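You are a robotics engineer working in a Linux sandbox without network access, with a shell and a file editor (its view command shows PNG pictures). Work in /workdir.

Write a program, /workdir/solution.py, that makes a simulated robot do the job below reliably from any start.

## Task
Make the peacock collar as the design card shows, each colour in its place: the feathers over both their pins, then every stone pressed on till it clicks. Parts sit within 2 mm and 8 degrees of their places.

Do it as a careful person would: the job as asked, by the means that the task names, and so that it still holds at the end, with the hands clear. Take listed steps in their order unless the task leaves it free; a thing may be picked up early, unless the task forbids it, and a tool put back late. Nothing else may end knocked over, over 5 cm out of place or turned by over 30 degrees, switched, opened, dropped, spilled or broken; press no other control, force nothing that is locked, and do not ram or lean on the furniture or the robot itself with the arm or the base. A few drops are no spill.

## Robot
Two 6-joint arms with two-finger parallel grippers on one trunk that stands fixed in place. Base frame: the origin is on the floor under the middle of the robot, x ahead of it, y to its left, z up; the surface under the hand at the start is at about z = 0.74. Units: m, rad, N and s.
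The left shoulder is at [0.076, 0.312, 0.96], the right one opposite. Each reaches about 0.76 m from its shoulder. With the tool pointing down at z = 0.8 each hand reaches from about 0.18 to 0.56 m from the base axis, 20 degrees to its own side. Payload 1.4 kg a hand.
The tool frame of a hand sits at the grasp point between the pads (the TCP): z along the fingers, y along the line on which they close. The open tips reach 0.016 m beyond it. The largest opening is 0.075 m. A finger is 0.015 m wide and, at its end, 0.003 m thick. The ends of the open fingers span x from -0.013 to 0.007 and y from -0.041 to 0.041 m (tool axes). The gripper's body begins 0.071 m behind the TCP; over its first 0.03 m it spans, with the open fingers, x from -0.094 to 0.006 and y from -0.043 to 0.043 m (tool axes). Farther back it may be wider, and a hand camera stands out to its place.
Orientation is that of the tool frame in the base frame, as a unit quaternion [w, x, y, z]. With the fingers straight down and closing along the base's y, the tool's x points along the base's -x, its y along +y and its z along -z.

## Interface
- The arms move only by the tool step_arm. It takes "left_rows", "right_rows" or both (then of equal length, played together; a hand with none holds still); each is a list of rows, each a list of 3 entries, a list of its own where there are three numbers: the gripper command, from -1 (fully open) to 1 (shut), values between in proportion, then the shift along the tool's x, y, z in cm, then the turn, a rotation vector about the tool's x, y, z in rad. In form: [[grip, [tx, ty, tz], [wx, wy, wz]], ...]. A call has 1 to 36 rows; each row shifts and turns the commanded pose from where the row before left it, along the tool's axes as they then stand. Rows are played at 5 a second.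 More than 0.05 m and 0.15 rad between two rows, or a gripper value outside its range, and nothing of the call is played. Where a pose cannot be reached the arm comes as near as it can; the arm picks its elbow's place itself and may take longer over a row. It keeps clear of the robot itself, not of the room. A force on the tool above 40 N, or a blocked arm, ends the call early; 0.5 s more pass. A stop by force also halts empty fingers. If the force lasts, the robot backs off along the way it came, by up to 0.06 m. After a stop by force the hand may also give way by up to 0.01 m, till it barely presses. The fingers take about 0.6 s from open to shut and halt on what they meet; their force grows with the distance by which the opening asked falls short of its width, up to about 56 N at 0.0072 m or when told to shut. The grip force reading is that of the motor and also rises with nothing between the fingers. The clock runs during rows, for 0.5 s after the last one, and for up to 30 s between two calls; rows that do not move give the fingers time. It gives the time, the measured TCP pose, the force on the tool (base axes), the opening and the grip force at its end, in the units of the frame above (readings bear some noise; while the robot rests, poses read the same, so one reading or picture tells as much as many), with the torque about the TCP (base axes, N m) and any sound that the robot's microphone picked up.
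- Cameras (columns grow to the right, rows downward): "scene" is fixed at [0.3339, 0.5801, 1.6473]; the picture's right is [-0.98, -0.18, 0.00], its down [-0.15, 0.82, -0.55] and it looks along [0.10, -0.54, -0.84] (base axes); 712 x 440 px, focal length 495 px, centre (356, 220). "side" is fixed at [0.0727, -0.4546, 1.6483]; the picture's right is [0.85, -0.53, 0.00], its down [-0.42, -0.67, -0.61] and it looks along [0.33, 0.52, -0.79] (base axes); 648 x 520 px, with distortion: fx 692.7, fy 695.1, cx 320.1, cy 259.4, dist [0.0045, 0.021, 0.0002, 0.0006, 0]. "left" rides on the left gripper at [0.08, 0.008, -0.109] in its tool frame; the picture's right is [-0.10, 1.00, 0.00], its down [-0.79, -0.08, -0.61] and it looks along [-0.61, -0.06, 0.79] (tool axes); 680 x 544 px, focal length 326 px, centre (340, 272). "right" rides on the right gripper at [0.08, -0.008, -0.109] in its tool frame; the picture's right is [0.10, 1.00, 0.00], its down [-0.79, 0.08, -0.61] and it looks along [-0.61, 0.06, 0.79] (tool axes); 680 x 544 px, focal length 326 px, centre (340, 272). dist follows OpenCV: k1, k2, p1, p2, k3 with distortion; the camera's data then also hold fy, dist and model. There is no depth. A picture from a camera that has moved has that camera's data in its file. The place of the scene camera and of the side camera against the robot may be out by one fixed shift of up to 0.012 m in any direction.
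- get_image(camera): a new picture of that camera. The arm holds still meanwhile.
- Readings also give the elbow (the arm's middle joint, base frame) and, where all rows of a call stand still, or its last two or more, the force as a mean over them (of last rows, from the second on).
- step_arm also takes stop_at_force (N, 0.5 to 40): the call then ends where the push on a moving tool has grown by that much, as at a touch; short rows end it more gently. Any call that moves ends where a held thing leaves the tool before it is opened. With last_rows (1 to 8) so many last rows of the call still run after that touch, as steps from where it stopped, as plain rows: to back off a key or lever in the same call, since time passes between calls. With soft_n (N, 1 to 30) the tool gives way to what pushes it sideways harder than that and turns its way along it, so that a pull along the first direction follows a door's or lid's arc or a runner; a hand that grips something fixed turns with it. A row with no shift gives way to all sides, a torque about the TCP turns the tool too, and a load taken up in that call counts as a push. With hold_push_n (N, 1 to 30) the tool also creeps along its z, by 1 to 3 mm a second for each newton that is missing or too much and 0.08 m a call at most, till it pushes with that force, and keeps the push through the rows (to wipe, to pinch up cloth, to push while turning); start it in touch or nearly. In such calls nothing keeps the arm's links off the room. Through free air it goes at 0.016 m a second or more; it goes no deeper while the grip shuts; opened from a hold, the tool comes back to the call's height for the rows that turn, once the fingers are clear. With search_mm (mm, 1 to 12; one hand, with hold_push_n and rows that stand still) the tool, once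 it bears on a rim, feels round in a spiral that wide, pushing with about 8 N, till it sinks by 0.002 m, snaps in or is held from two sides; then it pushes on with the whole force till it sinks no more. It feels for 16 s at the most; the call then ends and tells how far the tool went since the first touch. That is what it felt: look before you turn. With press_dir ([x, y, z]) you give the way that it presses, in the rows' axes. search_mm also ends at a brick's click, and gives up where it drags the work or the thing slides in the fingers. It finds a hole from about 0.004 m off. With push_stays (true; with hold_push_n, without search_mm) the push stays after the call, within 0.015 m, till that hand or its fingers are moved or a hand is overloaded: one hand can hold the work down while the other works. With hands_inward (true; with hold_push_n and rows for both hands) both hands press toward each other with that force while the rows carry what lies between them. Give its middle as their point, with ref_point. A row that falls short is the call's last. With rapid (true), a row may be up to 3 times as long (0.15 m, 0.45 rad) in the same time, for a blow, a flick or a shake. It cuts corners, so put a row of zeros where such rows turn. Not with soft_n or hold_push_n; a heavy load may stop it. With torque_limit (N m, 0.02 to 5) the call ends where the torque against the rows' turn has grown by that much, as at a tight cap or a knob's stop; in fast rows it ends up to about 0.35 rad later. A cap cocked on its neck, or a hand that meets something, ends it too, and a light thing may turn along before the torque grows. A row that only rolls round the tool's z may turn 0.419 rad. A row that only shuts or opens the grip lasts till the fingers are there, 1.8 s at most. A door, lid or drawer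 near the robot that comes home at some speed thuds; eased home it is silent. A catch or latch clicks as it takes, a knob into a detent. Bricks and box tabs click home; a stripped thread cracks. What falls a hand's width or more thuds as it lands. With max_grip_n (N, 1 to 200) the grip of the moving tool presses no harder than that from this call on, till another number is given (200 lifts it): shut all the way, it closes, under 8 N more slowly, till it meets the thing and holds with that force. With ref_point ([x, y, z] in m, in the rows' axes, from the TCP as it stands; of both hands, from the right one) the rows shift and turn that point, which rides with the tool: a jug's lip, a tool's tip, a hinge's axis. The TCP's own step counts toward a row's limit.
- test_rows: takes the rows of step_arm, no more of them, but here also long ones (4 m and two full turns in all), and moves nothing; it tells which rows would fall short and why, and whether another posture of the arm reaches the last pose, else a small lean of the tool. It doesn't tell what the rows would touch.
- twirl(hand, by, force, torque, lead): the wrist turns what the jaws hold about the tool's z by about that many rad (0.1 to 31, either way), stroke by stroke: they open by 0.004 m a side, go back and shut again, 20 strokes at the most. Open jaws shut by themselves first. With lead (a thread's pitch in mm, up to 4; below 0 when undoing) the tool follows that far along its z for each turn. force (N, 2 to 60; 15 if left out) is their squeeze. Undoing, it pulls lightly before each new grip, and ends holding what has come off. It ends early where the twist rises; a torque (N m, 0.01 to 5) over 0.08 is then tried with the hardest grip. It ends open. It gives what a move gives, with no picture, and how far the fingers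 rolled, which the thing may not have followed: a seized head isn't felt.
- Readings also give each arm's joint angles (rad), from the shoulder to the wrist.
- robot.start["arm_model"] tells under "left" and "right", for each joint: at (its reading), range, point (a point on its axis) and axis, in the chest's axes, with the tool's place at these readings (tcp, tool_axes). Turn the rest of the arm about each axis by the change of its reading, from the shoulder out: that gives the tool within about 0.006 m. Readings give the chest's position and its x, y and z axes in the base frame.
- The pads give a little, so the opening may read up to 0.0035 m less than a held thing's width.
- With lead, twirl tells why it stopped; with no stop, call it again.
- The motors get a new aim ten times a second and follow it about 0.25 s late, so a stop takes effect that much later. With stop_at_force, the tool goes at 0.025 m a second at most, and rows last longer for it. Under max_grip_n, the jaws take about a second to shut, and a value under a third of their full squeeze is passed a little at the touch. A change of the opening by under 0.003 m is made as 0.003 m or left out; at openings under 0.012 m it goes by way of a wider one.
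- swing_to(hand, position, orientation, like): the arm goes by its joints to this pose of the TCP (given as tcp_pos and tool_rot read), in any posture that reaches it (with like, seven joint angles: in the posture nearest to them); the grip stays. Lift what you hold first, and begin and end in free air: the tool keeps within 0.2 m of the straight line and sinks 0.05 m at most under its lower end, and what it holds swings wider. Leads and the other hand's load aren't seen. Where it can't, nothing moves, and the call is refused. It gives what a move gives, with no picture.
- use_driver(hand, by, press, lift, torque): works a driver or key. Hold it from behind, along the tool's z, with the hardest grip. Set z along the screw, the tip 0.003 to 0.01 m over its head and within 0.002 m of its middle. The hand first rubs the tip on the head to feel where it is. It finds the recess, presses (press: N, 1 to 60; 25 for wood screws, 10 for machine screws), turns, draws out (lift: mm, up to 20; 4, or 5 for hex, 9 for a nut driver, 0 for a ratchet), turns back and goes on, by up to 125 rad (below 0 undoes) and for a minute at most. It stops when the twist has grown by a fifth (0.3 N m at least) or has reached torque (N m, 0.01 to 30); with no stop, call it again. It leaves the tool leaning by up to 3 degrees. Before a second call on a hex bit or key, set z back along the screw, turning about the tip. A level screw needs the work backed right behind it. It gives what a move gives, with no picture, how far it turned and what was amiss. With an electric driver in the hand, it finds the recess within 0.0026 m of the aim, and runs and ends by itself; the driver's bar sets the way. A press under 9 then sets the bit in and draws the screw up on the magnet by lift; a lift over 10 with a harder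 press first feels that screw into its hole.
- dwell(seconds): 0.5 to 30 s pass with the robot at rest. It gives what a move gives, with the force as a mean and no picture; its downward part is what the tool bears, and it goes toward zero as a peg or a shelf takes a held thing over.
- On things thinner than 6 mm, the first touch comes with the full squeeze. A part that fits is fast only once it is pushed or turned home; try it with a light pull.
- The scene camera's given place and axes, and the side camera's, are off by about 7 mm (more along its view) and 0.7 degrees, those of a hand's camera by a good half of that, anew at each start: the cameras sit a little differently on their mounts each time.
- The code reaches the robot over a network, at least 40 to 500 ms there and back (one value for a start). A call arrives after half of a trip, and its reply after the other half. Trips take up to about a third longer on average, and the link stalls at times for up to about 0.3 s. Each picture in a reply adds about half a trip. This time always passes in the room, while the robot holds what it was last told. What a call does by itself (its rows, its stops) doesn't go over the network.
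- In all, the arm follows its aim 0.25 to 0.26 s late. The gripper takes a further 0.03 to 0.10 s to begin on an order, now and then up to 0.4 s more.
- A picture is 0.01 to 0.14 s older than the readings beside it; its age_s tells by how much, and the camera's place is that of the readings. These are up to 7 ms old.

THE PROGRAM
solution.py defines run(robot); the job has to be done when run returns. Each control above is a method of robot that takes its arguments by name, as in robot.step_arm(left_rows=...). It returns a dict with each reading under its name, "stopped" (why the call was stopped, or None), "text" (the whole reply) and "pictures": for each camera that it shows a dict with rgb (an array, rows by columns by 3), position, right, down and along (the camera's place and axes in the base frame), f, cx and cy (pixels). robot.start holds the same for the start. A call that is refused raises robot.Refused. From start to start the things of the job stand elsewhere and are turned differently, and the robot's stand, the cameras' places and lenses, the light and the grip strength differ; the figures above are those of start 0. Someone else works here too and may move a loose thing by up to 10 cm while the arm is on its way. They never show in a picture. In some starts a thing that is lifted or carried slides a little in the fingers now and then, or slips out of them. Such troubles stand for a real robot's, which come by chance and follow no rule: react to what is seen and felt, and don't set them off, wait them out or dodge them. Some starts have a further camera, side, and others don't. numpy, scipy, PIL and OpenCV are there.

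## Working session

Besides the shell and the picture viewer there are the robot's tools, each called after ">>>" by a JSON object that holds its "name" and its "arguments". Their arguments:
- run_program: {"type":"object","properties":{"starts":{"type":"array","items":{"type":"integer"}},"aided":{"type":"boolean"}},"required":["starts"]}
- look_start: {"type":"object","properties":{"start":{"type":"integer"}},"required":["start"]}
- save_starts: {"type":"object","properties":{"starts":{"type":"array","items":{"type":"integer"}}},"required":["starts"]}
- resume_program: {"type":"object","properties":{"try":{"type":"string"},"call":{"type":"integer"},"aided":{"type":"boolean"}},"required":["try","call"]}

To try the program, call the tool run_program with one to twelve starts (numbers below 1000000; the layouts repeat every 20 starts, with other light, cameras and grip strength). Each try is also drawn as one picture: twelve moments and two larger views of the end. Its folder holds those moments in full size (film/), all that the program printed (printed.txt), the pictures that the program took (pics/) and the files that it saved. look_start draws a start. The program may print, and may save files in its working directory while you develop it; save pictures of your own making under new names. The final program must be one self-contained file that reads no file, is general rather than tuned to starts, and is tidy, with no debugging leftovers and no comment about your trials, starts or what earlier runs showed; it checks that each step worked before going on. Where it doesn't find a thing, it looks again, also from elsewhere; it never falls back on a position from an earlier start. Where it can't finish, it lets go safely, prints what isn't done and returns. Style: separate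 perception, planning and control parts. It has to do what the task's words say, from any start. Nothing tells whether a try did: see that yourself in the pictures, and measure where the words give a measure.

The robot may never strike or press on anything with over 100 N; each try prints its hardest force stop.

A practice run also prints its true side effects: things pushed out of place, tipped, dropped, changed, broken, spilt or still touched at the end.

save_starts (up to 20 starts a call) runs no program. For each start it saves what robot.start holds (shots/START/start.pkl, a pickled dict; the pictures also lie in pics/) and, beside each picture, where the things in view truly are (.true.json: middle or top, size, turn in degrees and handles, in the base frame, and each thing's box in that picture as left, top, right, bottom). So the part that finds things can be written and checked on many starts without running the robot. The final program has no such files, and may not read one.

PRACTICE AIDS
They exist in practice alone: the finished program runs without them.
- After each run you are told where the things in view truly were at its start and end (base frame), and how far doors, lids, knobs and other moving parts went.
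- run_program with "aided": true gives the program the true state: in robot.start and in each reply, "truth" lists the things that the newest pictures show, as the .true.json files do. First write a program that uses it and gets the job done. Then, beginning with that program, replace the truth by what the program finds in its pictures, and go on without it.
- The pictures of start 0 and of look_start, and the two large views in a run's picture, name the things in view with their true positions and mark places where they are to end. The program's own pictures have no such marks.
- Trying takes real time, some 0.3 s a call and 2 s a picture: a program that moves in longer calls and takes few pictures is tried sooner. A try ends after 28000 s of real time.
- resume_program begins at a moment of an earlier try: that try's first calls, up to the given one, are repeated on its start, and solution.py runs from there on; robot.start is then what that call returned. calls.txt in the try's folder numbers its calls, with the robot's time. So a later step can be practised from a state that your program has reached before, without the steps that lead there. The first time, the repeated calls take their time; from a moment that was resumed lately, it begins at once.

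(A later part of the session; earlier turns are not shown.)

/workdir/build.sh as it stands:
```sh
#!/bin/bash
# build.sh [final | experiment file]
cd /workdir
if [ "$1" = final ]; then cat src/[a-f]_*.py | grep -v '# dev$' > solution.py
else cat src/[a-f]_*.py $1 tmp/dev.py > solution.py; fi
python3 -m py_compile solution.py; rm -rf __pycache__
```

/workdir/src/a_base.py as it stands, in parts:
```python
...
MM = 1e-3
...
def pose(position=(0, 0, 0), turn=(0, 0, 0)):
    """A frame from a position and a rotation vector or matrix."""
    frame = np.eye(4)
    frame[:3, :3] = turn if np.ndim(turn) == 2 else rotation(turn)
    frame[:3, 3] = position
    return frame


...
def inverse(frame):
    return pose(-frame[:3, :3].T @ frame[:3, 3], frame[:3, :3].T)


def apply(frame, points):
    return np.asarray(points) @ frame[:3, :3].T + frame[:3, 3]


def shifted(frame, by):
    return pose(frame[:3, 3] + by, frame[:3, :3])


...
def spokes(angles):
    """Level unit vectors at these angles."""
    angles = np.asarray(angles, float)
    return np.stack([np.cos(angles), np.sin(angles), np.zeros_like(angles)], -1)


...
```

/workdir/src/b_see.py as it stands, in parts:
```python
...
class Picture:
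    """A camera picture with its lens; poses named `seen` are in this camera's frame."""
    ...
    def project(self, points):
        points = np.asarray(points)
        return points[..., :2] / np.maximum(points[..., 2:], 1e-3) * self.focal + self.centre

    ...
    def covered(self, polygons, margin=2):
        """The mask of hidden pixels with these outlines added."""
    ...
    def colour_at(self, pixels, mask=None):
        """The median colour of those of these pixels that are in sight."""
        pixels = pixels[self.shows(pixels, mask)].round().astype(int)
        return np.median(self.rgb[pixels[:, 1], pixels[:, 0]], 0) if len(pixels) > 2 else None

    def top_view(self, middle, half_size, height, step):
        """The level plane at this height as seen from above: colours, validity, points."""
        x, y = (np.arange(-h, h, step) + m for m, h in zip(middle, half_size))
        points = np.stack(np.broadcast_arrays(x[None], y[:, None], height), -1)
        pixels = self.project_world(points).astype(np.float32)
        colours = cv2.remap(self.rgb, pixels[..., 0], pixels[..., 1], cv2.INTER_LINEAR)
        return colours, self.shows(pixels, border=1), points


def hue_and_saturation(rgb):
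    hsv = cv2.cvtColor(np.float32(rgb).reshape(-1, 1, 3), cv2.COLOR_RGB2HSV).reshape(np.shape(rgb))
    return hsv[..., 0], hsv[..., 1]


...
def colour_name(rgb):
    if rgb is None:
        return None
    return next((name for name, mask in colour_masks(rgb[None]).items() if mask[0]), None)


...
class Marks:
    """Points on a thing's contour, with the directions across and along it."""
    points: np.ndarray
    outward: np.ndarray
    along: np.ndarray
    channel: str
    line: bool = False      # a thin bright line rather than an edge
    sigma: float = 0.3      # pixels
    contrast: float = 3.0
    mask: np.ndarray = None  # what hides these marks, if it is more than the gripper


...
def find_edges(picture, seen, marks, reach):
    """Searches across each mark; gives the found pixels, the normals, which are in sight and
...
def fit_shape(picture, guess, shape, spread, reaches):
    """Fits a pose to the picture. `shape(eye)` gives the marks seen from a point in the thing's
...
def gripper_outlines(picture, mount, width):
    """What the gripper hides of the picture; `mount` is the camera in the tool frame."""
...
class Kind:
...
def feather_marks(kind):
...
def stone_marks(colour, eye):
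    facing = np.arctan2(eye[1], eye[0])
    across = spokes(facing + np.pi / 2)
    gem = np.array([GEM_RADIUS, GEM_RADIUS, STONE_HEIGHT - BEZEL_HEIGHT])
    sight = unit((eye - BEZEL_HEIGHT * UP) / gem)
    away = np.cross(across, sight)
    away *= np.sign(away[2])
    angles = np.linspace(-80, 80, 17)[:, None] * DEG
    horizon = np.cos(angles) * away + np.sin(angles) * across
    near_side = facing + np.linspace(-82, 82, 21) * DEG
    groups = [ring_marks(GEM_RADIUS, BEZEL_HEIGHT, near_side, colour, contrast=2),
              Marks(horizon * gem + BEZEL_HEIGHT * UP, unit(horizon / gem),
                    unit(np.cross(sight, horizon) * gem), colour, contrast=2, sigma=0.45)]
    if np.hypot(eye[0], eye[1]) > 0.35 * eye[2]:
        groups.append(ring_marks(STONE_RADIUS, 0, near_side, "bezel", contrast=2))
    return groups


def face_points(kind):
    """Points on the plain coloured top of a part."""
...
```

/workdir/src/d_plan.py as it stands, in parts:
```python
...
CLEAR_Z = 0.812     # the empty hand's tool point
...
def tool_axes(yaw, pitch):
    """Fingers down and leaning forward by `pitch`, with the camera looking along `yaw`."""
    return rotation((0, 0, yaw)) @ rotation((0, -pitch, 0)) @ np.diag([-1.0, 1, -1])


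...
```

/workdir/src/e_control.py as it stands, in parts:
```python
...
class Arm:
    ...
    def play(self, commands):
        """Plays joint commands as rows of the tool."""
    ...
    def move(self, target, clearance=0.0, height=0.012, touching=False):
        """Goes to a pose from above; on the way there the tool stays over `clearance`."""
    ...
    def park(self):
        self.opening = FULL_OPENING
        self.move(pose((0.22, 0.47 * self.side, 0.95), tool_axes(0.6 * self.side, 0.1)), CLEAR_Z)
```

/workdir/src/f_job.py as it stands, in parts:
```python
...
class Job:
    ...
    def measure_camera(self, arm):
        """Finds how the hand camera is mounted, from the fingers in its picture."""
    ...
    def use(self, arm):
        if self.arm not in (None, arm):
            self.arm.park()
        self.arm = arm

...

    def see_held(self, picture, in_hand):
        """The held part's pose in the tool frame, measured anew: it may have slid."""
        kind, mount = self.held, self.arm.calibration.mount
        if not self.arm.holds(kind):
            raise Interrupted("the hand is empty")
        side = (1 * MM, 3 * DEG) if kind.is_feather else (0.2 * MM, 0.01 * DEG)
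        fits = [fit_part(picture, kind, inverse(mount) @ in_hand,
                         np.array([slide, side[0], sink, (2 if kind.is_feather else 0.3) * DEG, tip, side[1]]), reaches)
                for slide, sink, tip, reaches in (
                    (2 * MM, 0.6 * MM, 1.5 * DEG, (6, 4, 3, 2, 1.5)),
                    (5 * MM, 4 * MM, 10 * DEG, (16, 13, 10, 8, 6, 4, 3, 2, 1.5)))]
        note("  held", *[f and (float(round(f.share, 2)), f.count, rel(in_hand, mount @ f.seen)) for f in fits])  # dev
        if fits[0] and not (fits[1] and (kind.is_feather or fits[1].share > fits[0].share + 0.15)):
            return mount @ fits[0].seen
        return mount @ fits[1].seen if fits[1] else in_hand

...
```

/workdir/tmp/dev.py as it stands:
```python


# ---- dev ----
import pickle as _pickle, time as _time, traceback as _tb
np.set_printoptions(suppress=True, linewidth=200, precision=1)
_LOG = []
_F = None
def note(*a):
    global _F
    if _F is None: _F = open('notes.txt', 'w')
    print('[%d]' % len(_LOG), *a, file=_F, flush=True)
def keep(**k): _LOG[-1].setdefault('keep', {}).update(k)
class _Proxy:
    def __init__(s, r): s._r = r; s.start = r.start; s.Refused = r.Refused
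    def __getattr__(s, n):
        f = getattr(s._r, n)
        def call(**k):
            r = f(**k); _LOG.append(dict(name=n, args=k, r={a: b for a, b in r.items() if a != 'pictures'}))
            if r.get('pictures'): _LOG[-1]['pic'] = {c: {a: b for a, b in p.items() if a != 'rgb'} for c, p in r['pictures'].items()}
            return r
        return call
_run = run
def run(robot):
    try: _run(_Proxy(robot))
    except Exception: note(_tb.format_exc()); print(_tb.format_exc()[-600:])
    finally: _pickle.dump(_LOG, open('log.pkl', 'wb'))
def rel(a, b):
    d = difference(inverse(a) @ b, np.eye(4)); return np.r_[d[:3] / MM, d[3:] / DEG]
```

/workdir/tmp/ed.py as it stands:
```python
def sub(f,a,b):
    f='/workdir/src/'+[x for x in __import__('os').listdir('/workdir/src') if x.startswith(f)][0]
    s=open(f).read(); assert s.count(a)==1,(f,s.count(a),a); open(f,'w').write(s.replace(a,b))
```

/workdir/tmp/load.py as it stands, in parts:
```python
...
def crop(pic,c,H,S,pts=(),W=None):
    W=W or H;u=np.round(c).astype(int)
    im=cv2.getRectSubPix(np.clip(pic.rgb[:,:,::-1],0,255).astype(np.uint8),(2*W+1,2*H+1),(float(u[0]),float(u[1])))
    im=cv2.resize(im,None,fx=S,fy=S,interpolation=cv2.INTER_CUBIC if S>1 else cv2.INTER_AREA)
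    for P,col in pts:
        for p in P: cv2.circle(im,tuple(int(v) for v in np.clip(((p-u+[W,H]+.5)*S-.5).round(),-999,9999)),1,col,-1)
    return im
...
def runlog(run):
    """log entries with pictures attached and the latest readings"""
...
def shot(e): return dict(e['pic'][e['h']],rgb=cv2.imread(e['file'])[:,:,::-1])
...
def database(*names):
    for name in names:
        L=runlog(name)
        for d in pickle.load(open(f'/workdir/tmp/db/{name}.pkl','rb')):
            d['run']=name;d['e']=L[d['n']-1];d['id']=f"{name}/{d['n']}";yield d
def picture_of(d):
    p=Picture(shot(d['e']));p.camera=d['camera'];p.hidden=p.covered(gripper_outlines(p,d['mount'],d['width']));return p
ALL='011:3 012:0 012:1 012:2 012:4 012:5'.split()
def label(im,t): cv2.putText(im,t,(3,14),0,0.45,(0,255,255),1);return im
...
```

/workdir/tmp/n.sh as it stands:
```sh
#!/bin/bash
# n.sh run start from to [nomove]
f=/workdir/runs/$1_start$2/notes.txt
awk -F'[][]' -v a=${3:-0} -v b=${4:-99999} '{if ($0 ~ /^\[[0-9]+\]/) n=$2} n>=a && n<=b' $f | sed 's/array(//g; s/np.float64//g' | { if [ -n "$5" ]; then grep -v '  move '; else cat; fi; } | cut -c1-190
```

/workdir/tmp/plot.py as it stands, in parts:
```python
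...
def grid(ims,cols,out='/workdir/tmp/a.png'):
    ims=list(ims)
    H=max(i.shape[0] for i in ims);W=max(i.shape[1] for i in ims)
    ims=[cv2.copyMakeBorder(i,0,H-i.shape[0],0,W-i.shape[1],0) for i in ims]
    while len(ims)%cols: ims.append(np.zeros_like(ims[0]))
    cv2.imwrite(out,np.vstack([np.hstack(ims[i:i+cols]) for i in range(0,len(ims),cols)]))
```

>>> {"name": "run_program", "arguments": {"starts": [5,2], "aided": true}}

```text
start 5: the program ran to its end; ended at 574 s after 275 calls; force stops 0; side effects: none; picture: runs/014_start5/film.png
truly, at the start (base frame, m): large feather drop middle [0.31, -0.273, 0.758], turned -179.0 degrees; feather drop middle [0.463, 0.184, 0.758], turned 177.0 degrees; feather drop middle [0.455, -0.367, 0.758], turned -179.0 degrees; feather drop middle [0.469, 0.289, 0.758], turned 177.0 degrees; feather drop middle [0.453, -0.262, 0.758], turned -179.0 degrees; feather drop middle [0.461, 0.133, 0.758], turned 177.0 degrees; feather drop middle [0.456, -0.418, 0.758], turned -179.0 degrees; feather drop middle [0.466, 0.238, 0.758], turned 177.0 degrees; feather drop middle [0.454, -0.313, 0.758], turned -179.0 degrees; snap stone middle [0.367, 0.191, 0.76], turned 87.0 degrees; snap stone middle [0.31, 0.144, 0.76], turned 87.0 degrees; snap stone middle [0.359, -0.367, 0.76], turned 91.0 degrees; snap stone middle [0.315, 0.239, 0.76], turned 87.0 degrees; snap stone middle [0.305, -0.418, 0.76], turned 91.0 degrees; snap stone middle [0.365, 0.141, 0.76], turned 87.0 degrees; snap stone middle [0.303, -0.323, 0.76], turned 91.0 degrees
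truly, at the end (base frame, m): large feather drop middle [0.31, -0.273, 0.758], turned -179.0 degrees; feather drop middle [0.463, 0.184, 0.758], turned 177.0 degrees; feather drop middle [0.455, -0.367, 0.758], turned -179.0 degrees; feather drop middle [0.469, 0.289, 0.758], turned 177.0 degrees; feather drop middle [0.453, -0.262, 0.758], turned -179.0 degrees; feather drop middle [0.461, 0.133, 0.758], turned 177.0 degrees; feather drop middle [0.456, -0.418, 0.758], turned -179.0 degrees; feather drop middle [0.396, 0.034, 0.762], turned 91.0 degrees; feather drop middle [0.454, -0.313, 0.758], turned -179.0 degrees; snap stone middle [0.367, 0.191, 0.76], turned 87.0 degrees; snap stone middle [0.31, 0.144, 0.76], turned 87.0 degrees; snap stone middle [0.359, -0.367, 0.76], turned 91.0 degrees; snap stone middle [0.315, 0.239, 0.76], turned 87.0 degrees; snap stone middle [0.305, -0.418, 0.76], turned 91.0 degrees; snap stone middle [0.365, 0.141, 0.76], turned 87.0 degrees; snap stone middle [0.303, -0.323, 0.76], turned 91.0 degrees
Not done: green feather on ray 2, teal feather on ray 3, green feather on ray 4, large blue feather on ray 5, green feather on ray 6, teal feather on ray 7, green feather on ray 8, purple feather on ray 9, orange stone on ray 1, blue stone on ray 2, orange stone on ray 3, blue stone on ray 4, green stone on ray 5, blue stone on ray 6, orange stone on ray 7, blue stone on ray 8, orange stone on ray 9, teal stone on the band's left stud, teal stone on the band's right stud

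start 2: the program ran to its end; ended at 412 s after 236 calls; force stops 0; side effects: collar feather7 is still touched; picture: runs/014_start2/film.png
truly, at the start (base frame, m): large feather drop middle [0.398, -0.227, 0.758], turned -179.0 degrees; feather drop middle [0.556, 0.261, 0.758], turned -177.0 degrees; feather drop middle [0.543, -0.321, 0.758], turned -179.0 degrees; feather drop middle [0.55, 0.366, 0.758], turned -177.0 degrees; feather drop middle [0.541, -0.216, 0.758], turned -179.0 degrees; feather drop middle [0.558, 0.211, 0.758], turned -177.0 degrees; feather drop middle [0.544, -0.372, 0.758], turned -179.0 degrees; feather drop middle [0.553, 0.315, 0.758], turned -177.0 degrees; feather drop middle [0.542, -0.267, 0.758], turned -179.0 degrees; snap stone middle [0.459, 0.259, 0.76], turned 93.0 degrees; snap stone middle [0.407, 0.206, 0.76], turned 93.0 degrees; snap stone middle [0.446, -0.321, 0.76], turned 91.0 degrees; snap stone middle [0.402, 0.301, 0.76], turned 93.0 degrees; snap stone middle [0.392, -0.372, 0.76], turned 91.0 degrees; snap stone middle [0.462, 0.209, 0.76], turned 93.0 degrees; snap stone middle [0.391, -0.277, 0.76], turned 91.0 degrees
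truly, at the end (base frame, m): large feather drop middle [0.398, -0.227, 0.758], turned -179.0 degrees; feather drop middle [0.556, 0.261, 0.758], turned -177.0 degrees; feather drop middle [0.543, -0.321, 0.758], turned -179.0 degrees; feather drop middle [0.55, 0.366, 0.758], turned -177.0 degrees; feather drop middle [0.541, -0.216, 0.758], turned -179.0 degrees; feather drop middle [0.558, 0.211, 0.758], turned -177.0 degrees; feather drop middle [0.49, 0.084, 0.775], turned 91.0 degrees; feather drop middle [0.542, -0.267, 0.758], turned -179.0 degrees; snap stone middle [0.459, 0.259, 0.76], turned 93.0 degrees; snap stone middle [0.407, 0.206, 0.76], turned 93.0 degrees; snap stone middle [0.446, -0.321, 0.76], turned 91.0 degrees; snap stone middle [0.402, 0.301, 0.76], turned 93.0 degrees; snap stone middle [0.392, -0.372, 0.76], turned 91.0 degrees; snap stone middle [0.462, 0.209, 0.76], turned 93.0 degrees; snap stone middle [0.391, -0.277, 0.76], turned 91.0 degrees; snap stone middle [0.457, 0.304, 0.76], turned 93.0 degrees
Stopped, as the left hand does not reach [0.5 0.1 0.8].
~~~~~~~^^^^^^^^^^^^^^^^^^^^^^^^^^^^^^^^^^^^^^^^^^^^^^^^
  File "solution.py", line 926, in line
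    path.append(self.solve(pose(frame[:3, 3] + part * change[:3],
                ~~~~~~~~~~^^^^^^^^^^^^^^^^^^^^^^^^^^^^^^^^^^^^^^^
                                rotation(part * change[3:]) @ frame[:3, :3]), path[-1]))
                                ^^^^^^^^^^^^^^^^^^^^^^^^^^^^^^^^^^^^^^^^^^^^^^^^^^^^^^^
  File "solution.py", line 917, in solve
    raise Unreachable(f"the {self.hand} hand does not reach {target[:3, 3].round(3)}")
<run_path>.Unreachable: the left hand does not reach [0.5 0.1 0.8]
```

```bash
cd /workdir; python3 - <<'E'
exec(open('/workdir/tmp/load.py').read())
for r in ('014:5','014:2'):
    L=runlog(r);T=[e['keep']['T'] for e in L if 'T' in e.get('keep',{})]
    for m in 'FPLA':
        a=np.array([t[1][:3] for t in T if t[0]==m and t[1] is not None]);b=np.array([t[2][:3] for t in T if t[0]==m and t[1] is not None]);q=np.array([t[3] for t in T if t[0]==m])*1e3
        print(r,m,len(a),'seen',a.mean(0),a.std(0),'read',b.mean(0),b.std(0),'diff sd',(a-b).std(0),'dq sd',q.std(0).round(1))
E
grep -A1 '\] S ' runs/014_start5/notes.txt | cut -c1-330 | head -30;  grep '\] S ' runs/014_start2/notes.txt | cut -c1-330 | head
```

```text
014:5 F 12 seen [ 0.55  0.99 11.22] [1.02 0.52 0.16] read [ 0.53  0.82 10.29] [0.92 0.55 0.25] diff sd [0.37 0.25 0.23] dq sd [1.7 4.1 7.  4.9 2.3 2.3]
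014:5 P 12 seen [ 0.62  0.23 10.27] [0.96 0.7  2.97] read [0.62 0.22 9.52] [0.9  0.62 2.7 ] diff sd [0.32 0.35 0.48] dq sd [1.7 5.6 5.1 9.4 2.8 2.4]
014:5 L 12 seen [ 0.55  0.28 11.01] [0.83 1.07 0.33] read [ 0.4   0.38 10.62] [0.77 0.73 0.3 ] diff sd [0.32 0.67 0.24] dq sd [1.8 2.3 3.8 3.6 2.6 2.6]
014:5 A 12 seen [ 0.33  0.28 14.75] [0.68 1.22 0.8 ] read [ 0.19  0.39 14.47] [0.44 1.08 0.72] diff sd [0.46 0.5  0.15] dq sd [1.4 3.1 3.9 3.2 1.5 2.5]
014:2 F 12 seen [-0.18  1.09 10.31] [0.73 1.69 2.83] read [0.12 0.51 9.08] [0.73 0.6  2.72] diff sd [0.19 1.48 0.44] dq sd [1.4 5.6 5.8 9.1 4.  2.5]
014:2 P 12 seen [-0.15  0.77 10.23] [0.85 1.54 2.92] read [-0.11  0.06  9.03] [0.82 0.64 2.88] diff sd [0.43 1.63 0.29] dq sd [1.4 6.2 7.2 8.1 3.5 2.4]
014:2 L 12 seen [ 0.16  1.11 11.19] [0.45 1.72 0.27] read [ 0.17  0.28 10.64] [0.63 0.48 0.33] diff sd [0.49 1.61 0.27] dq sd [1.5 2.  4.5 3.2 1.6 2.7]
014:2 A 12 seen [ 0.63  0.24 13.83] [0.58 2.1  1.1 ] read [ 0.47 -0.62 13.56] [0.6  0.95 0.92] diff sd [0.26 1.6  0.39] dq sd [1.6 3.  3.5 4.2 2.7 2.8]
[174] S 1.5 [ 0.7 -0.2  9.7] [-0.6 -0.2  0.8  0.3  0.4 -0.4] stopped in row 3 (left hand): it sank and bears again, or is held from two sides; the commanded pose is now the measured one ['time_s: 254.2', 'the left tool went since the first touch: [-0.0019, 0.0007, -0.0094]', 'head pan, tilt: [-0.023, 1.105]', 'stopped in row 3 (
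[175]    sync [-0.7 -0.7  1.4]
--
[181] S 2.4 [ 0.8 -1.2  8.4] [ 0.2  0.   0.6  1.4 -0.  -0.2] None ['time_s: 280.0', 'the left tool went since the first touch: [-0.0001, -0.0005, -0.0001]', 'head pan, tilt: [-0.023, 1.105]'] [-0.7, -0.3, 5.5]
[182]    sync [ 0.7 -1.4  1. ]
--
[188] S 1.5 [ 0.9 -0.7  9.9] [ 0.3 -0.1  0.6  1.8 -0.  -0.5] None ['time_s: 306.3', 'the left tool went since the first touch: [-0.0001, -0.0006, 0.0]', 'head pan, tilt: [-0.023, 1.105]'] [-0.2, -1.1, 5.8]
[189]    sync [ 1.1 -0.1  1.3]
--
[195] S 1.5 [ 2.1  1.6 10.8] [-6.5  2.3 11.   1.2 -1.7  0.3] None ['time_s: 328.3', 'the left tool went since the first touch: [0.0007, 0.0097, -0.0002]', 'head pan, tilt: [-0.023, 1.105]'] [-2.7, 0.3, 3.7]
[196]    sync [-7.8  3.4 10.9]
--
[202] S 2.7 [ 2.3 -1.7 11. ] [-0.4  0.   0.3  0.7 -0.2  0.3] stopped in row 3 (left hand): it sank and bears again, or is held from two sides; the commanded pose is now the measured one ['time_s: 345.6', 'the left tool went since the first touch: [0.0023, 0.0027, -0.0106]', 'head pan, tilt: [-0.023, 1.105]', 'stopped in row 3 (l
[203]    sync [-0.9  1.8  1. ]
--
[209] S 2.8 [-2.   1.  11.2] [-0.1 -0.2  0.6  0.9 -2.6  0.3] stopped in row 3 (left hand): it sank and bears again, or is held from two sides; the commanded pose is now the measured one ['time_s: 370.1', 'the left tool went since the first touch: [0.0009, -0.0007, -0.0105]', 'head pan, tilt: [-0.023, 1.105]', 'stopped in row 3 (
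[210]    sync [-1.6  3.   0.9]
--
[216] S 1.7 [ 1.7  1.1 10.6] [-0.  -0.5  0.5 -0.5  0.7  0.9] stopped in row 3 (left hand): it sank and bears again, or is held from two sides; the commanded pose is now the measured one ['time_s: 389.2', 'the left tool went since the first touch: [0.0007, 0.0006, -0.01]', 'head pan, tilt: [-0.023, 1.105]', 'stopped in row 3 (lef
[217]    sync [0.4 1.5 1.2]
--
[223] S 2.4 [ 0.4 -0.6 10.2] [ 0.1  0.1  0.7  2.1 -0.  -0.5] None ['time_s: 415.3', 'the left tool went since the first touch: [-0.0001, -0.0008, 0.0001]', 'head pan, tilt: [-0.023, 1.105]'] [1.8, -1.8, 5.1]
[224]    sync [ 0.5 -0.1  1.3]
--
[230] S 2.7 [-0.3  4.4 10.8] [-12.4   7.   11.4   0.9  -1.4   0.4] None ['time_s: 435.8', 'the left tool went since the first touch: [0.0023, 0.0125, -0.0003]', 'head pan, tilt: [-0.023, 1.105]'] [-4.2, 2.7, 5.0]
[231]    sync [-12.6   7.2  11.1]
--
[237] S 1.6 [-0.5 -0.7  7. ] [ 0.3 -0.   0.4  2.2 -0.4 -0.4] None ['time_s: 461.2', 'the left tool went since the first touch: [-0.0003, -0.001, 0.0002]', 'head pan, tilt: [-0.023, 1.105]'] [1.6, -0.9, 5.3]
[238]    sync [-0.3  0.9  0.6]
--
[176] S 1.5 [-0.3  0.2  9.3] [-0.7  0.3  1.4  3.4 -1.1 -0.7] None ['time_s: 234.3', 'the left tool went since the first touch: [0.0003, 0.0, 0.0003]'] [0.1, 0.1, 4.1]
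[183] S 2.4 [-0.5 -1.6  9.6] [-0.  -0.   0.6  1.8 -0.2 -0.3] None ['time_s: 259.1', 'the left tool went since the first touch: [-0.0005, -0.0003, 0.0]'] [-1.9, 2.7, 3.1]
[190] S 1.5 [0.4 0.  8.6] [ 0.2  0.3  0.6  1.2 -1.  -1.2] None ['time_s: 283.6', 'the left tool went since the first touch: [0.0004, -0.0001, -0.0001]'] [1.7, -2.1, 6.9]
[197] S 1.5 [-0.1  1.  10.5] [-0.6 -0.2  0.8 -0.1 -0.8 -0.3] stopped in row 3 (left hand): it sank and bears again, or is held from two sides; the commanded pose is now the measured one ['time_s: 294.2', 'the left tool went since the first touch: [-0.0011, 0.0009, -0.0095]', 'stopped in row 3 (left hand): it sank and bears again
[204] S 2.7 [ 0.7 -2.  11.2] [-0.7  0.   1.3  1.8 -0.3  0. ] stopped in row 3 (left hand): it sank and bears again, or is held from two sides; the commanded pose is now the measured one ['time_s: 310.0', 'the left tool went since the first touch: [0.0026, 0.0019, -0.0102]', 'stopped in row 3 (left hand): it sank and bears again,
[211] S 2.8 [-1.8  1.3 11.3] [-2.2  1.2 11.9  3.   2.2 -0.8] None ['time_s: 333.7', 'the left tool went since the first touch: [-0.0012, -0.0014, 0.0001]'] [-0.7, 1.4, 4.8]
[218] S 1.7 [ 0.5 -0.4  9.6] [-0.1  0.   1.6  2.3  0.7  0.3] None ['time_s: 358.6', 'the left tool went since the first touch: [0.0002, -0.0004, 0.0002]'] [3.4, -0.9, 5.5]
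[225] S 2.4 [-0.3 -0.7  9.3] None None ['time_s: 383.3', 'the left tool went since the first touch: [-0.0005, -0.0009, 0.0007]'] [1.0, -2.4, 6.0]
[232] S 2.7 [-0.8  2.8  9.4] None None ['time_s: 407.6', 'the left tool went since the first touch: [0.0002, -0.0004, 0.0005]'] [3.1, -3.1, 5.3]
```

```bash
cd /workdir; cat > tmp/x22.py <<'E'

class Job(Job):
    def assemble(self):
        for arm in self.arms: self.measure_camera(arm)
        self.arms[1].park(); self.use(self.arms[0]); arm = self.arm
        T = pose((0.40, 0.05, 0.83), tool_axes(-1.5, 0.1))
        arm.move(T, CLEAR_Z)
        for k in range(12):
            arm.move(T, height=0.012, touching=True); keep(T=('same', arm.angles, arm.command))
        for k in range(24):
            arm.move(shifted(T, (k * 0.5 * MM, 0, 0)), height=0.012, touching=True); keep(T=('scan', arm.angles, arm.command))
        for rep in range(2):
            arm.move(T, height=0.012, touching=True)
            c = arm.command.copy()
            for k in range(30):
                c = c + arm.heading * 0.002
                arm.play([c]); keep(T=('creep', arm.angles, arm.command))
        for k in range(30):
            c = c - arm.heading * 0.002
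            arm.play([c]); keep(T=('back', arm.angles, arm.command))
E
./build.sh tmp/x22.py
```

```text
(no output)
```

>>> {"name": "run_program", "arguments": {"starts": [5]}}

```text
start 5: the program ran to its end; ended at 177 s after 131 calls; force stops 0; side effects: none; picture: runs/015_start5/film.png
truly, at the start (base frame, m): large feather drop middle [0.31, -0.273, 0.758], turned -179.0 degrees; feather drop middle [0.463, 0.184, 0.758], turned 177.0 degrees; feather drop middle [0.455, -0.367, 0.758], turned -179.0 degrees; feather drop middle [0.469, 0.289, 0.758], turned 177.0 degrees; feather drop middle [0.453, -0.262, 0.758], turned -179.0 degrees; feather drop middle [0.461, 0.133, 0.758], turned 177.0 degrees; feather drop middle [0.456, -0.418, 0.758], turned -179.0 degrees; feather drop middle [0.466, 0.238, 0.758], turned 177.0 degrees; feather drop middle [0.454, -0.313, 0.758], turned -179.0 degrees; snap stone middle [0.367, 0.191, 0.76], turned 87.0 degrees; snap stone middle [0.31, 0.144, 0.76], turned 87.0 degrees; snap stone middle [0.359, -0.367, 0.76], turned 91.0 degrees; snap stone middle [0.315, 0.239, 0.76], turned 87.0 degrees; snap stone middle [0.305, -0.418, 0.76], turned 91.0 degrees; snap stone middle [0.365, 0.141, 0.76], turned 87.0 degrees; snap stone middle [0.303, -0.323, 0.76], turned 91.0 degrees
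truly, at the end (base frame, m): large feather drop middle [0.31, -0.273, 0.758], turned -179.0 degrees; feather drop middle [0.463, 0.184, 0.758], turned 177.0 degrees; feather drop middle [0.455, -0.367, 0.758], turned -179.0 degrees; feather drop middle [0.469, 0.289, 0.758], turned 177.0 degrees; feather drop middle [0.453, -0.262, 0.758], turned -179.0 degrees; feather drop middle [0.461, 0.133, 0.758], turned 177.0 degrees; feather drop middle [0.456, -0.418, 0.758], turned -179.0 degrees; feather drop middle [0.466, 0.238, 0.758], turned 177.0 degrees; feather drop middle [0.454, -0.313, 0.758], turned -179.0 degrees; snap stone middle [0.367, 0.191, 0.76], turned 87.0 degrees; snap stone middle [0.31, 0.144, 0.76], turned 87.0 degrees; snap stone middle [0.359, -0.367, 0.76], turned 91.0 degrees; snap stone middle [0.315, 0.239, 0.76], turned 87.0 degrees; snap stone middle [0.305, -0.418, 0.76], turned 91.0 degrees; snap stone middle [0.365, 0.141, 0.76], turned 87.0 degrees; snap stone middle [0.303, -0.323, 0.76], turned 91.0 degrees
Not done: the whole collar
```

```bash
cd /workdir; python3 - <<'E'
exec(open('/workdir/tmp/load.py').read())
np.set_printoptions(precision=0)
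L=runlog('015:5');T=[e['keep']['T'] for e in L if 'T' in e.get('keep',{})]
for m in ('same','scan','creep','back'):
    q=np.array([t[1] for t in T if t[0]==m]);c=np.array([t[2] for t in T if t[0]==m])
    print(m)
    for j in range(6): print(' trail',j,' '.join('%3.0f'%v for v in (c-q)[:,j]*1e3))
E
```

```text
same
 trail 0   4   6   4   6   3   4  -1   3   4   6   8   3
 trail 1   9  14  16  16  21  17  10  19  16  17  17   7
 trail 2  14   8  14  10  -6   7  10   7   8   7   5   7
 trail 3 -12  -9 -17 -14  -2  -9  -7 -12 -10  -9  -9  -7
 trail 4   7   9   7   9   5   7   5   7   9   9  10   7
 trail 5  10  12  10   9   5   7   5   5  10  14   9   7
scan
 trail 0   6  -2   3   6   3   4   4   3   2   4  -1   5   3   4   3   4   6   5   4   2   3   3   3   2
 trail 1  12  13  10   9  15  18  11  14  10   7   5  15   9  11   6   9  22  10  12  12  12   9  15  19
 trail 2   8  14  17  18  11   1  17   7  19  19  30  11  18  17  26  20  -0  13  15  16  14  14  11  10
 trail 3 -12 -16 -17 -19 -15  -6 -17  -9 -19 -18 -28 -22 -19 -20 -21 -22  -9 -15 -20 -19 -16 -13 -16 -14
 trail 4  10   5   5   9  10   5   9  10   7   7   2   6   6   8   4   4   8   2   4   4   4   2   8   4
 trail 5  12   8  12  11  13  10   9   9   4   7   2   9  10   9   7   8  11   7  11   3   4   8   8   9
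creep
 trail 0   6   5   2   5   4   4   4   5   7   3   5   2   4   4   5   1   0   0   2   4   3   3   5   2   4   2   4   4   3   5   3   5   3   5   4   4   3   3   3   3   4   6   6   8   6   3   3   5   0   1   3   3   5   5   7   6   4   6   6   7
 trail 1  11  13   9  11  13  15  17  13  13  11  13  14  12  14  16   9  11  12  14  12  12  13  15  17  13  17  19  19  13  15  11  11   8  10  12  14  16  18  18  13  15  12  14  14  16   6  10  12  14  16  14  11  13  15  17  15  14  11  13  15
 trail 2  17  11  13  13   8   3   3  -2   0   2   2   4   6   8   7   9   2   4   4   3   5   7   7   9   4   4   3   0   2   2   9   7   6   6   8  -1   1   3   4   6   4   6   8  10   7  11  13   9  10   1  -4   0   2   2   4   3   5   7   9   5
 trail 3 -19 -13 -15 -15 -12 -10 -10  -5  -7  -9 -10 -12 -12 -10  -7  -9  -6  -8  -8 -10 -10 -12 -13 -13 -10  -8  -7  -3  -4  -4 -11  -7  -6  -8  -8  -5  -7  -9  -7  -8  -6  -8 -10 -10  -9 -13 -13 -11 -13  -7  -3  -5  -7  -9 -11 -10 -10 -12 -12 -11
 trail 4   9   7   8  10  12   8   5   7   9   4   8   3   5   7   9   6   8   4   6   8  10   7   9   6  10   5   8  10   5   4   7   9   9   6  10   7   7  11   7   9  11   6   8  10  12   4   6   8   3   5   7   9  11   8  10   8  10   7   9  11
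 trail 5  14  11   9  11  12   8  10  12  13   8   8  10  12  12  14   7   8  10  12  10  10  12  14   8  10  10  12  12   9  11  12  13   8  11  12  10   7   7   9  11  13  10  12  14  14  11   9  11  12  12   7   9  11  11  15   8   8  10  12  13
back
 trail 0   5   3   1  -1  -2  -2  -4  -2  -1  -3  -5  -5  -5  -4  -4  -8  -8 -10  -5  -7  -6  -6  -4  -3  -1  -3  -2  -4  -4  -4
 trail 1  13  11   9   7   5   4   1  -1  -3  -5  -7  -9 -11 -13 -15 -17 -19 -20 -16 -18 -20 -22 -24 -19 -21 -23 -24 -26 -28 -17
 trail 2   3   1  -1  -1  -5  -7  -7  -9  -7  -2  -1  -1   0  -2  -4  -2  -4  -6  -8 -10 -10  -4  -6  -6  -6  -5   0  -2   0  -2
 trail 3  -9  -7  -5  -3  -1   1   1   3   4  -0   2   1   1   3   3   2   6   8   8   8  12   7  11   9   6   4   5   5   3   4
 trail 4   9   7   5   3   3   1  -1  -2  -4  -6  -8 -10 -12  -8 -10 -12 -14 -16 -11 -13  -8 -10 -12  -7 -11 -13  -8 -10 -12 -12
 trail 5  11   9   7   5   4   2  -0  -0  -2  -4  -4  -6  -8  -3  -3  -5  -7  -9  -6  -6  -8  -9  -9  -2  -1  -3  -5  -7  -7  -4
```

```bash
cd /workdir; python3 - <<'E'
exec(open('/workdir/tmp/load.py').read())
np.set_printoptions(precision=1)
L=runlog('014:2');T=[(e['n'],e['last'],e['keep']['T']) for e in L if 'T' in e.get('keep',{})]
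print(T[0][1]['left_joint angles'],T[0][1]['left_tcp_pos'])
print(' '.join('%s%.1f/%.1f'%(t[0],*(t[1]-t[2])[[1,3]]) for n,l,t in T if t[1] is not None))
E
tmp/n.sh 014 2 40 70 x | grep -v '\] T' | cut -c1-120 | head -24
```

```text
[0.515, 0.99, 0.0, 1.126, 0.911, 1.504, -1.124] [0.5009, 0.0829, 0.7865]
F0.4/0.3 P-0.5/0.2 A-0.1/0.3 L0.2/0.2 F0.1/0.2 P-0.6/0.2 A-0.0/0.3 L-0.3/0.1 F-0.3/0.1 P-0.1/0.2 A0.2/0.3 L-0.2/0.1 F-0.1/0.3 P-0.1/0.2 A-0.7/0.1 L-0.3/0.1 F0.3/0.3 P-0.3/0.2 A-0.3/0.2 L-0.6/0.1 F-0.6/0.2 P-0.4/0.1 A-0.5/0.1 L-0.2/0.1 F-0.8/0.2 P-0.6/0.0 A-0.4/-0.0 L-0.5/0.2 F-1.4/0.0 P-0.8/0.2 A-0.3/0.1 L-0.6/0.2 F0.4/0.1 P3.0/0.1 A3.6/0.2 L3.0/0.1 F3.0/0.1 P2.8/0.1 A2.8/0.1 L3.5/0.2 F2.7/0.0 P2.9/0.1 A2.7/-0.0 L2.8/0.1 F3.3/0.1 P3.3/0.0 A3.2/0.2 L2.9/0.1
[42]   held (1.0, 92, [ 0.1, -0. ,  0.1, -0.1, -0.3, -0. ])) (1.0, 92, [ 0. , -0. ,  0.1, -0.1, -0.3, -0. ]))
[42]   collar 0.93 96 [-0.5 -0.3 -1.7 -0.1  0.2 -0.2]
[45]   held (1.0, 92, [ 0. , -0. , -0. ,  0. , -0.1,  0. ])) (1.0, 92, [ 0. , -0. , -0. ,  0. , -0.1,  0. ]))
[45]   collar 0.95 83 [ 0.3 -0.1 -1.4 -0.1  0.2 -0.2]
[48]   held (1.0, 92, [-0. ,  0. ,  0.1, -0. , -0. , -0. ])) (1.0, 92, [-0.1,  0. ,  0.1, -0. ,  0. , -0. ]))
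[48]   collar 0.97 96 [-0.2 -0.3 -0.7 -0.   0.3 -0.1]
[51]   held (1.0, 92, [ 0. ,  0. , -0. ,  0.1, -0. ,  0. ])) (1.0, 92, [ 0. ,  0. , -0. ,  0.1, -0. ,  0. ]))
[51]   collar 0.93 85 [ 0.   0.1 -0.3 -0.1  0.1 -0.1]
[54]   held (1.0, 92, [ 0. , -0. ,  0. ,  0. , -0.4, -0. ])) (1.0, 92, [ 0. , -0. ,  0. ,  0. , -0.4, -0. ]))
[54]   collar 0.95 82 [-0.1 -0.3 -1.3 -0.1  0.1 -0.2]
[57]   held (1.0, 92, [ 0.,  0., -0.,  0., -0., -0.])) (1.0, 92, [ 0.,  0., -0.,  0., -0., -0.]))
[57]   collar 0.95 97 [-0.1 -0.5 -1.4 -0.1  0.2 -0.1]
[60]   held (1.0, 92, [-0.,  0.,  0.,  0.,  0.,  0.])) (1.0, 92, [-0.,  0.,  0.,  0.,  0.,  0.]))
[60]   collar 0.97 88 [-0.7  0.1 -1.   0.2  0.3 -0.3]
[63]   held (1.0, 92, [ 0. ,  0. ,  0. ,  0.1, -0.4, -0. ])) (1.0, 92, [ 0.1,  0. ,  0. ,  0.1, -0.4, -0. ]))
[63]   collar 0.96 78 [-0.1  0.2 -0.4 -0.2  0.1 -0.1]
[66]   held (1.0, 92, [-0. , -0. ,  0.1, -0.1, -0.2,  0. ])) (1.0, 92, [-0. , -0. ,  0.1, -0.1, -0.2,  0. ]))
[66]   collar 0.96 94 [-0.4 -0.6 -1.7 -0.1  0.3 -0.2]
[69]   held (1.0, 92, [ 0. , -0. ,  0.1,  0. , -0.2,  0. ])) (1.0, 92, [ 0. , -0. ,  0.1,  0. , -0.2,  0. ]))
[69]   collar 0.97 83 [-0.1 -0.  -1.  -0.   0.2 -0.1]
```

```bash
cd /workdir; cat > tmp/t22.py <<'E'
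exec(open('/workdir/tmp/load.py').read())
import collections
R=collections.defaultdict(list)
spots=np.concatenate([spokes(np.arange(12)*np.pi/6)*r*MM for r in (12,24,36)])
for d in database(*ALL):
    c=[c for c in d['collars'] if c['seen'] is not None]
    if not c: continue
    k=(d['run'],d['hand'])
    if len(R[k])>=40: continue
    p=picture_of(d);col=p.colour_at(p.project(apply(c[0]['seen'],spots)))
    if col is not None: R[k].append(col)
for k,v in R.items():
    v=np.array(v);print(k,len(v),'first',v[0],v[1],v[2],'G range',v[:,1].min(),np.median(v[:,1]),v[:,1].max(),'R/G',np.percentile(v[:,0]/v[:,1],[10,50,90]),'B/G',np.percentile(v[:,2]/v[:,1],[10,50,90]))
E
python3 tmp/t22.py; cat runs/012_start12/notes.txt | grep -v move | cut -c1-150; cat tmp/t3.py | head -30
```

```text
('011:3', 'right') 40 first [59.  54.5 50. ] [103.5  97.   90. ] [30.5 27.5 24. ] G range 27.5 97.0 128.0 R/G [1.07 1.08 1.09] B/G [0.91 0.92 0.93]
('011:3', 'left') 39 first [55.  53.  50.5] [81.5 78.  72.5] [38. 37. 36.] G range 37.0 82.0 126.0 R/G [1.04 1.06 1.07] B/G [0.91 0.92 0.95]
('012:0', 'right') 37 first [86. 84. 83.] [71. 69. 70.] [69.5 68.5 69.5] G range 62.5 83.0 105.0 R/G [1.01 1.02 1.03] B/G [0.98 0.99 1.01]
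('012:0', 'left') 19 first [74. 69. 69.] [57. 54. 53.] [48. 45. 45.] G range 44.0 60.0 82.5 R/G [1.06 1.08 1.1 ] B/G [0.93 0.95 1.  ]
('012:1', 'right') 40 first [81. 75. 72.] [52.5 49.5 48. ] [37. 36. 35.] G range 35.0 70.5 91.0 R/G [1.05 1.07 1.08] B/G [0.95 0.96 0.97]
('012:1', 'left') 40 first [75. 72. 69.] [62.5 59.5 59. ] [35.5 34.  34.5] G range 34.0 67.0 88.0 R/G [1.02 1.05 1.06] B/G [0.92 0.95 0.97]
('012:2', 'right') 40 first [74. 69. 66.] [45. 42. 41.] [29.  28.  27.5] G range 28.0 69.0 83.0 R/G [1.06 1.07 1.09] B/G [0.94 0.95 0.97]
('012:2', 'left') 40 first [87.  75.5 68.5] [71.5 63.  57.5] [47.5 41.  38.5] G range 35.5 74.0 98.0 R/G [1.13 1.15 1.18] B/G [0.88 0.9  0.91]
('012:4', 'right') 39 first [44.5 40.5 37. ] [72. 64. 58.] [32.5 29.  26. ] G range 29.0 64.5 86.0 R/G [1.1  1.12 1.13] B/G [0.88 0.9  0.92]
('012:4', 'left') 40 first [49.  44.5 41. ] [52.5 48.  45.5] [28.5 25.5 23.5] G range 25.5 60.75 86.0 R/G [1.09 1.11 1.12] B/G [0.9  0.92 0.94]
('012:5', 'right') 6 first [51.5 45.5 44. ] [49. 44. 42.] [35.5 32.  31. ] G range 32.0 44.75 80.0 R/G [1.11 1.11 1.13] B/G [0.94 0.95 0.97]
('012:5', 'left') 17 first [64.  59.5 58. ] [99.  91.5 91. ] [37.  34.5 34.5] G range 34.5 93.0 103.0 R/G [1.07 1.09 1.1 ] B/G [0.94 0.95 0.99]
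[3] found collar right 0.9812646370023419 419 [549.7 -40.1 758.6   0.    0.    6.1]
[5]   collar 0.98 391 [ -5.6 -13.6  -1.5  -1.1   0.4  -0.2]
[7]   collar 0.98 390 [ 0.3 -0.8  0.1 -0.1 -0.4  0.1]
[9]   collar 0.98 403 [-0.2 -0.1 -0.2 -0.1  0.  -0.2]
[11] card None
[13] card None
[15] card None
[17] card None
exec(open('/workdir/tmp/load.py').read())
for run,ns in(('008',(11,13)),('009',(11,)),('010',(11,))):
    L=runlog(run)
    for n in ns:
        pic=Picture(shot(L[n-1]));d=read_design(pic);print(run,n,d and [str(k) for k in d])
```

```bash
cd /workdir; python3 - <<'E'
exec(open('tmp/ed.py').read())
sub('b','''    def top_view(self, middle''','''    def board_colour(self, collar):
        """The colour of the grey felt inside the collar's band."""
        spots = np.concatenate([spokes(np.arange(12) * np.pi / 6) * r * MM for r in (12, 24, 36)])
        return self.colour_at(self.project(apply(collar, spots)))

    def top_view(self, middle''')
E
cat >> tmp/load.py <<'E'
_G={}
def gains_of(run,hand):
    if (run,hand) not in _G:
        s=[]
        for d in database(run):
            c=[c for c in d['collars'] if c['seen'] is not None]
            if d['hand']==hand and c and len(s)<3:
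                p=Picture(shot(d['e']));s.append(p.board_colour(c[0]['seen']))
        s=np.sum(s,0);g=np.array([1.07,1,0.95])/s;_G[run,hand]=g/g.mean()
    return _G[run,hand]
def picture_of(d):
    p=Picture(shot(d['e']),gains_of(d['run'],d['hand']));p.camera=d['camera'];p.hidden=p.covered(gripper_outlines(p,d['mount'],d['width']));return p
E
cat > tmp/t23.py <<'E'
exec(open('/workdir/tmp/load.py').read())
import collections
out=[]
def raw(p,kind,guess,spread,reaches,scale):
    def shape(eye):
        g=feather_marks(kind) if kind.is_feather else stone_marks(kind.colour,eye)
        return [replace(m,contrast=m.contrast*scale) for m in g]
    f=fit_shape(p,guess,shape,spread,reaches)
    col=p.colour_at(p.project(apply(f.seen,face_points(kind))))
    return f,col
rng=np.random.default_rng(0)
for d in database(*ALL):
    fs=[f for f in d['fits'] if f['by'] in('see_held','<listcomp>','pick')][:1]
    if not fs: continue
    p=picture_of(d)
    for f in fs:
        kind=Kind(*f['kind']);held=f['by']!='pick'
        for sc in (1,0.5,0.3):
            a,col=raw(p,kind,f['guess'],f['spread'],(6,4,3,2,1.5) if held else (9,7,5,4,3,2,1.5),sc)
            n,coln=raw(p,kind,f['guess']@pose((-0.03,rng.choice([-.02,.02]),0)),f['spread'],(9,7,5,4,3,2,1.5),sc)
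            out.append((d['id'],held,kind.name,kind.colour,sc,a.share,a.count,col,n.share,n.count,coln,f['seen'] is None))
pickle.dump(out,open('tmp/t23.pkl','wb'))
for held in (0,1):
  for name in('feather','stone'):
    for sc in (1,0.5,0.3):
        v=[o for o in out if o[1]==held and o[2]==name and o[4]==sc]
        print(held,name,sc,len(v),'share pct',np.percentile([o[5] for o in v],[0,1,5,20,50]),'count min',min(o[6] for o in v),'neg',np.percentile([o[8] for o in v],[50,90,99,100]))
for o in out:
    if o[4]==0.5 and (o[5]<0.85 or colour_name(o[7])!=o[3]): print(o[0],o[1],o[2],o[3],round(o[5],2),o[6],o[7],hue_and_saturation(o[7][None])[0],o[11])
E
python3 tmp/t23.py
```

```text
0 feather 1 57 share pct [1. 1. 1. 1. 1.] count min 92 neg [0.1  0.15 0.21 0.22]
0 feather 0.5 57 share pct [1. 1. 1. 1. 1.] count min 92 neg [0.21 0.27 0.36 0.39]
0 feather 0.3 57 share pct [1. 1. 1. 1. 1.] count min 92 neg [0.29 0.36 0.42 0.43]
0 stone 1 77 share pct [0.   0.27 0.74 0.87 0.95] count min 0 neg [0.02 0.09 0.17 0.19]
0 stone 0.5 77 share pct [0.   0.27 0.74 0.87 0.95] count min 0 neg [0.14 0.21 0.26 0.29]
0 stone 0.3 77 share pct [0.   0.27 0.74 0.87 0.95] count min 0 neg [0.24 0.36 0.41 0.42]
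1 feather 1 126 share pct [0.73 0.76 0.92 0.97 0.99] count min 67 neg [0.06 0.11 0.2  0.21]
1 feather 0.5 126 share pct [0.95 0.97 0.97 0.98 1.  ] count min 87 neg [0.1  0.19 0.24 0.25]
1 feather 0.3 126 share pct [0.95 0.97 0.97 0.98 1.  ] count min 87 neg [0.16 0.27 0.31 0.31]
1 stone 1 109 share pct [0.58 0.59 0.64 0.82 0.92] count min 22 neg [0.03 0.14 0.15 0.17]
1 stone 0.5 109 share pct [0.61 0.62 0.68 0.86 0.94] count min 23 neg [0.08 0.21 0.32 0.32]
1 stone 0.3 109 share pct [0.61 0.62 0.68 0.86 0.94] count min 23 neg [0.19 0.31 0.37 0.42]
011:3/187 False stone blue 0.81 48 [14.25 18.82 37.48] [228.21] False
011:3/225 True stone blue 0.84 31 [12.28 13.37 27.73] [235.79] False
011:3/261 True stone teal 0.81 30 [14.74 40.6  36.45] [170.37] False
011:3/370 True stone teal 0.77 27 [22.41 58.34 55.09] [174.57] False
012:0/159 True feather purple 0.98 90 [26.23 15.04 27.97] [291.91] False
012:0/173 True stone blue 1.0 34 [ 7.34  8.52 21.34] [234.95] False
012:0/186 False stone orange 0.83 49 [83.93 36.6  10.9 ] [21.11] False
012:0/207 True stone blue 0.83 30 [ 9.44 10.53 22.76] [235.11] False
012:0/209 True stone blue 0.97 35 [11.54 12.03 24.18] [237.67] False
012:0/237 False stone teal 0.8 47 [25.7  38.6  33.66] [157.02] True
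012:0/242 False stone teal 0.76 45 [26.75 44.62 37.45] [155.94] False
012:0/244 False stone teal 0.81 48 [25.18 44.62 37.93] [159.35] False
012:0/248 True stone teal 0.62 24 [12.59 27.07 22.76] [162.13] False
012:0/250 True stone teal 0.7 28 [13.11 31.08 25.6 ] [161.7] False
012:1/153 True feather green 0.98 90 [ 4.04 16.05  2.96] [115.04] True
012:1/181 True stone blue 0.94 34 [2.02 2.01 8.88] [240.13] True
012:1/183 True stone blue 0.97 35 [2.53 2.51 8.88] [240.17] True
012:1/226 True stone blue 0.78 29 [ 4.55  5.02 15.29] [237.38] True
012:1/228 True stone blue 0.84 31 [ 5.05  5.02 15.29] [240.21] True
012:1/230 True stone blue 0.82 31 [ 4.55  7.02 16.77] [227.86] True
012:1/232 True stone blue 0.79 30 [ 7.58  9.03 20.72] [233.38] True
012:1/234 True stone blue 0.92 34 [ 5.05  6.02 15.79] [234.6] True
012:1/252 False stone teal 0.0 0 [16.67 31.09 25.16] [155.32] True
012:1/257 False stone teal 0.36 21 [16.67 33.6  28.61] [162.33] True
012:1/266 True stone teal 0.63 26 [ 6.06 19.06 15.29] [162.62] True
012:1/268 True stone teal 0.64 25 [ 5.56 17.55 14.31] [163.77] True
012:1/366 False stone teal 0.78 46 [17.45 29.09 24.75] [157.61] True
012:1/371 False stone teal 0.95 56 [17.97 31.59 27.17] [160.53] True
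012:1/376 False stone teal 0.9 53 [16.43 27.58 23.29] [156.92] True
012:1/381 False stone teal 0.9 53 [18.48 29.09 24.75] [155.45] True
012:1/386 False stone teal 0.75 44 [13.86 26.58 21.83] [157.62] True
012:1/393 False stone teal 0.98 58 [15.91 27.08 23.77] [162.24] True
012:2/111 True feather green 1.0 92 [ 5.05 13.56  3.45] [110.53] True
012:2/113 True feather green 0.98 90 [ 3.03 13.06  2.47] [116.81] True
012:2/143 True feather green 1.0 92 [ 3.03 16.07  2.96] [119.68] True
012:2/183 True stone blue 0.89 34 [ 3.53  4.02 15.78] [237.62] True
012:2/185 True stone blue 0.95 36 [ 3.03  3.52 15.78] [237.71] True
012:2/187 True stone blue 0.92 35 [ 3.03  3.52 12.82] [237.01] True
012:2/202 True stone orange 0.83 30 [21.7   8.04  1.97] [18.44] False
012:2/219 True stone blue 0.87 34 [ 4.04  3.52 14.3 ] [242.9] True
012:2/221 True stone blue 0.97 37 [ 4.04  5.02 17.26] [235.53] True
012:2/255 True stone teal 0.67 26 [ 3.53 13.56 10.85] [163.77] True
012:2/257 True stone teal 0.61 23 [ 5.05 14.06 10.85] [158.61] True
012:2/311 False stone blue 0.75 44 [12.72 17.18 53.94] [233.51] False
012:2/345 False stone green 0.81 48 [22.61 41.43 16.76] [105.77] False
012:4/117 True feather green 0.97 89 [ 3.83 13.97  2.61] [113.6] True
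012:4/175 True stone blue 0.95 35 [ 6.22  6.49 14.64] [238.09] True
012:4/177 True stone blue 1.0 37 [ 6.22  8.48 14.64] [223.88] True
012:4/211 True stone blue 0.89 33 [ 4.78  5.49 15.16] [235.93] True
012:4/213 True stone blue 0.97 36 [ 5.26  5.49 16.21] [238.76] True
012:4/237 True stone teal 0.81 34 [10.04 36.42 30.33] [166.15] False
012:4/239 True stone teal 0.64 27 [15.3  42.4  37.65] [169.47] False
012:4/313 False stone orange 0.64 38 [82.82 34.11  8.69] [20.57] False
012:4/315 False stone orange 0.83 49 [85.26 37.62 11.25] [21.38] False
012:4/317 False stone orange 0.81 48 [75.03 32.1   7.67] [21.77] False
012:4/319 False stone orange 0.69 41 [95.   43.14 11.76] [22.62] False
012:4/359 True stone blue 0.78 29 [ 4.38  6.02 17.38] [232.45] True
012:4/375 True stone green 0.7 26 [ 6.82 17.06  3.58] [105.57] True
012:4/377 True stone green 0.86 31 [ 7.79 17.06  4.09] [102.85] True
```

```bash
cd /workdir; python3 - <<'E'
exec(open('tmp/ed.py').read())
sub('b','    contrast: float = 3.0\n','    contrast: float = 1.5\n')
sub('b','near_side, colour, contrast=2),','near_side, colour, contrast=1),')
sub('b','colour, contrast=2, sigma=0.45)]','colour, contrast=1, sigma=0.45)]')
sub('b','"bezel", contrast=2))','"bezel", contrast=1))')
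E
cat > tmp/t24.py <<'E'
exec(open('/workdir/tmp/load.py').read())
ids=sys.argv[1].split();ims=[]
for d in database(*sorted({i.split('/')[0] for i in ids})):
    if d['id'] not in ids: continue
    f=[f for f in d['fits'] if f['by'] in('see_held','<listcomp>','pick')][0];p=picture_of(d);kind=Kind(*f['kind'])
    shape=lambda eye:stone_marks(kind.colour,eye)
    fit=fit_shape(p,f['guess'],shape,f['spread'],(9,7,5,4,3,2,1.5));pts=[]
    for m in shape(inverse(fit.seen)[:3,3]):
        found,nrm,ins,good=find_edges(p,fit.seen,m,1.5)
        pts+=[(p.project(apply(fit.seen,m.points))[ins],(255,255,255)),(found[good],(0,0,255))]
    g=np.median(p.rgb[200:300,300:380]);p.rgb=255*(p.rgb/255)**0.55
    ims.append(label(crop(p,p.project(apply(fit.seen,(0,0,0.005))),32,6,pts),d['id']+' %.2f'%fit.share))
grid(ims,3)
E
python3 tmp/t24.py "012:1/252 012:1/257 012:1/266 012:2/257 012:4/313 012:0/248"
```

```text
(no output)
```

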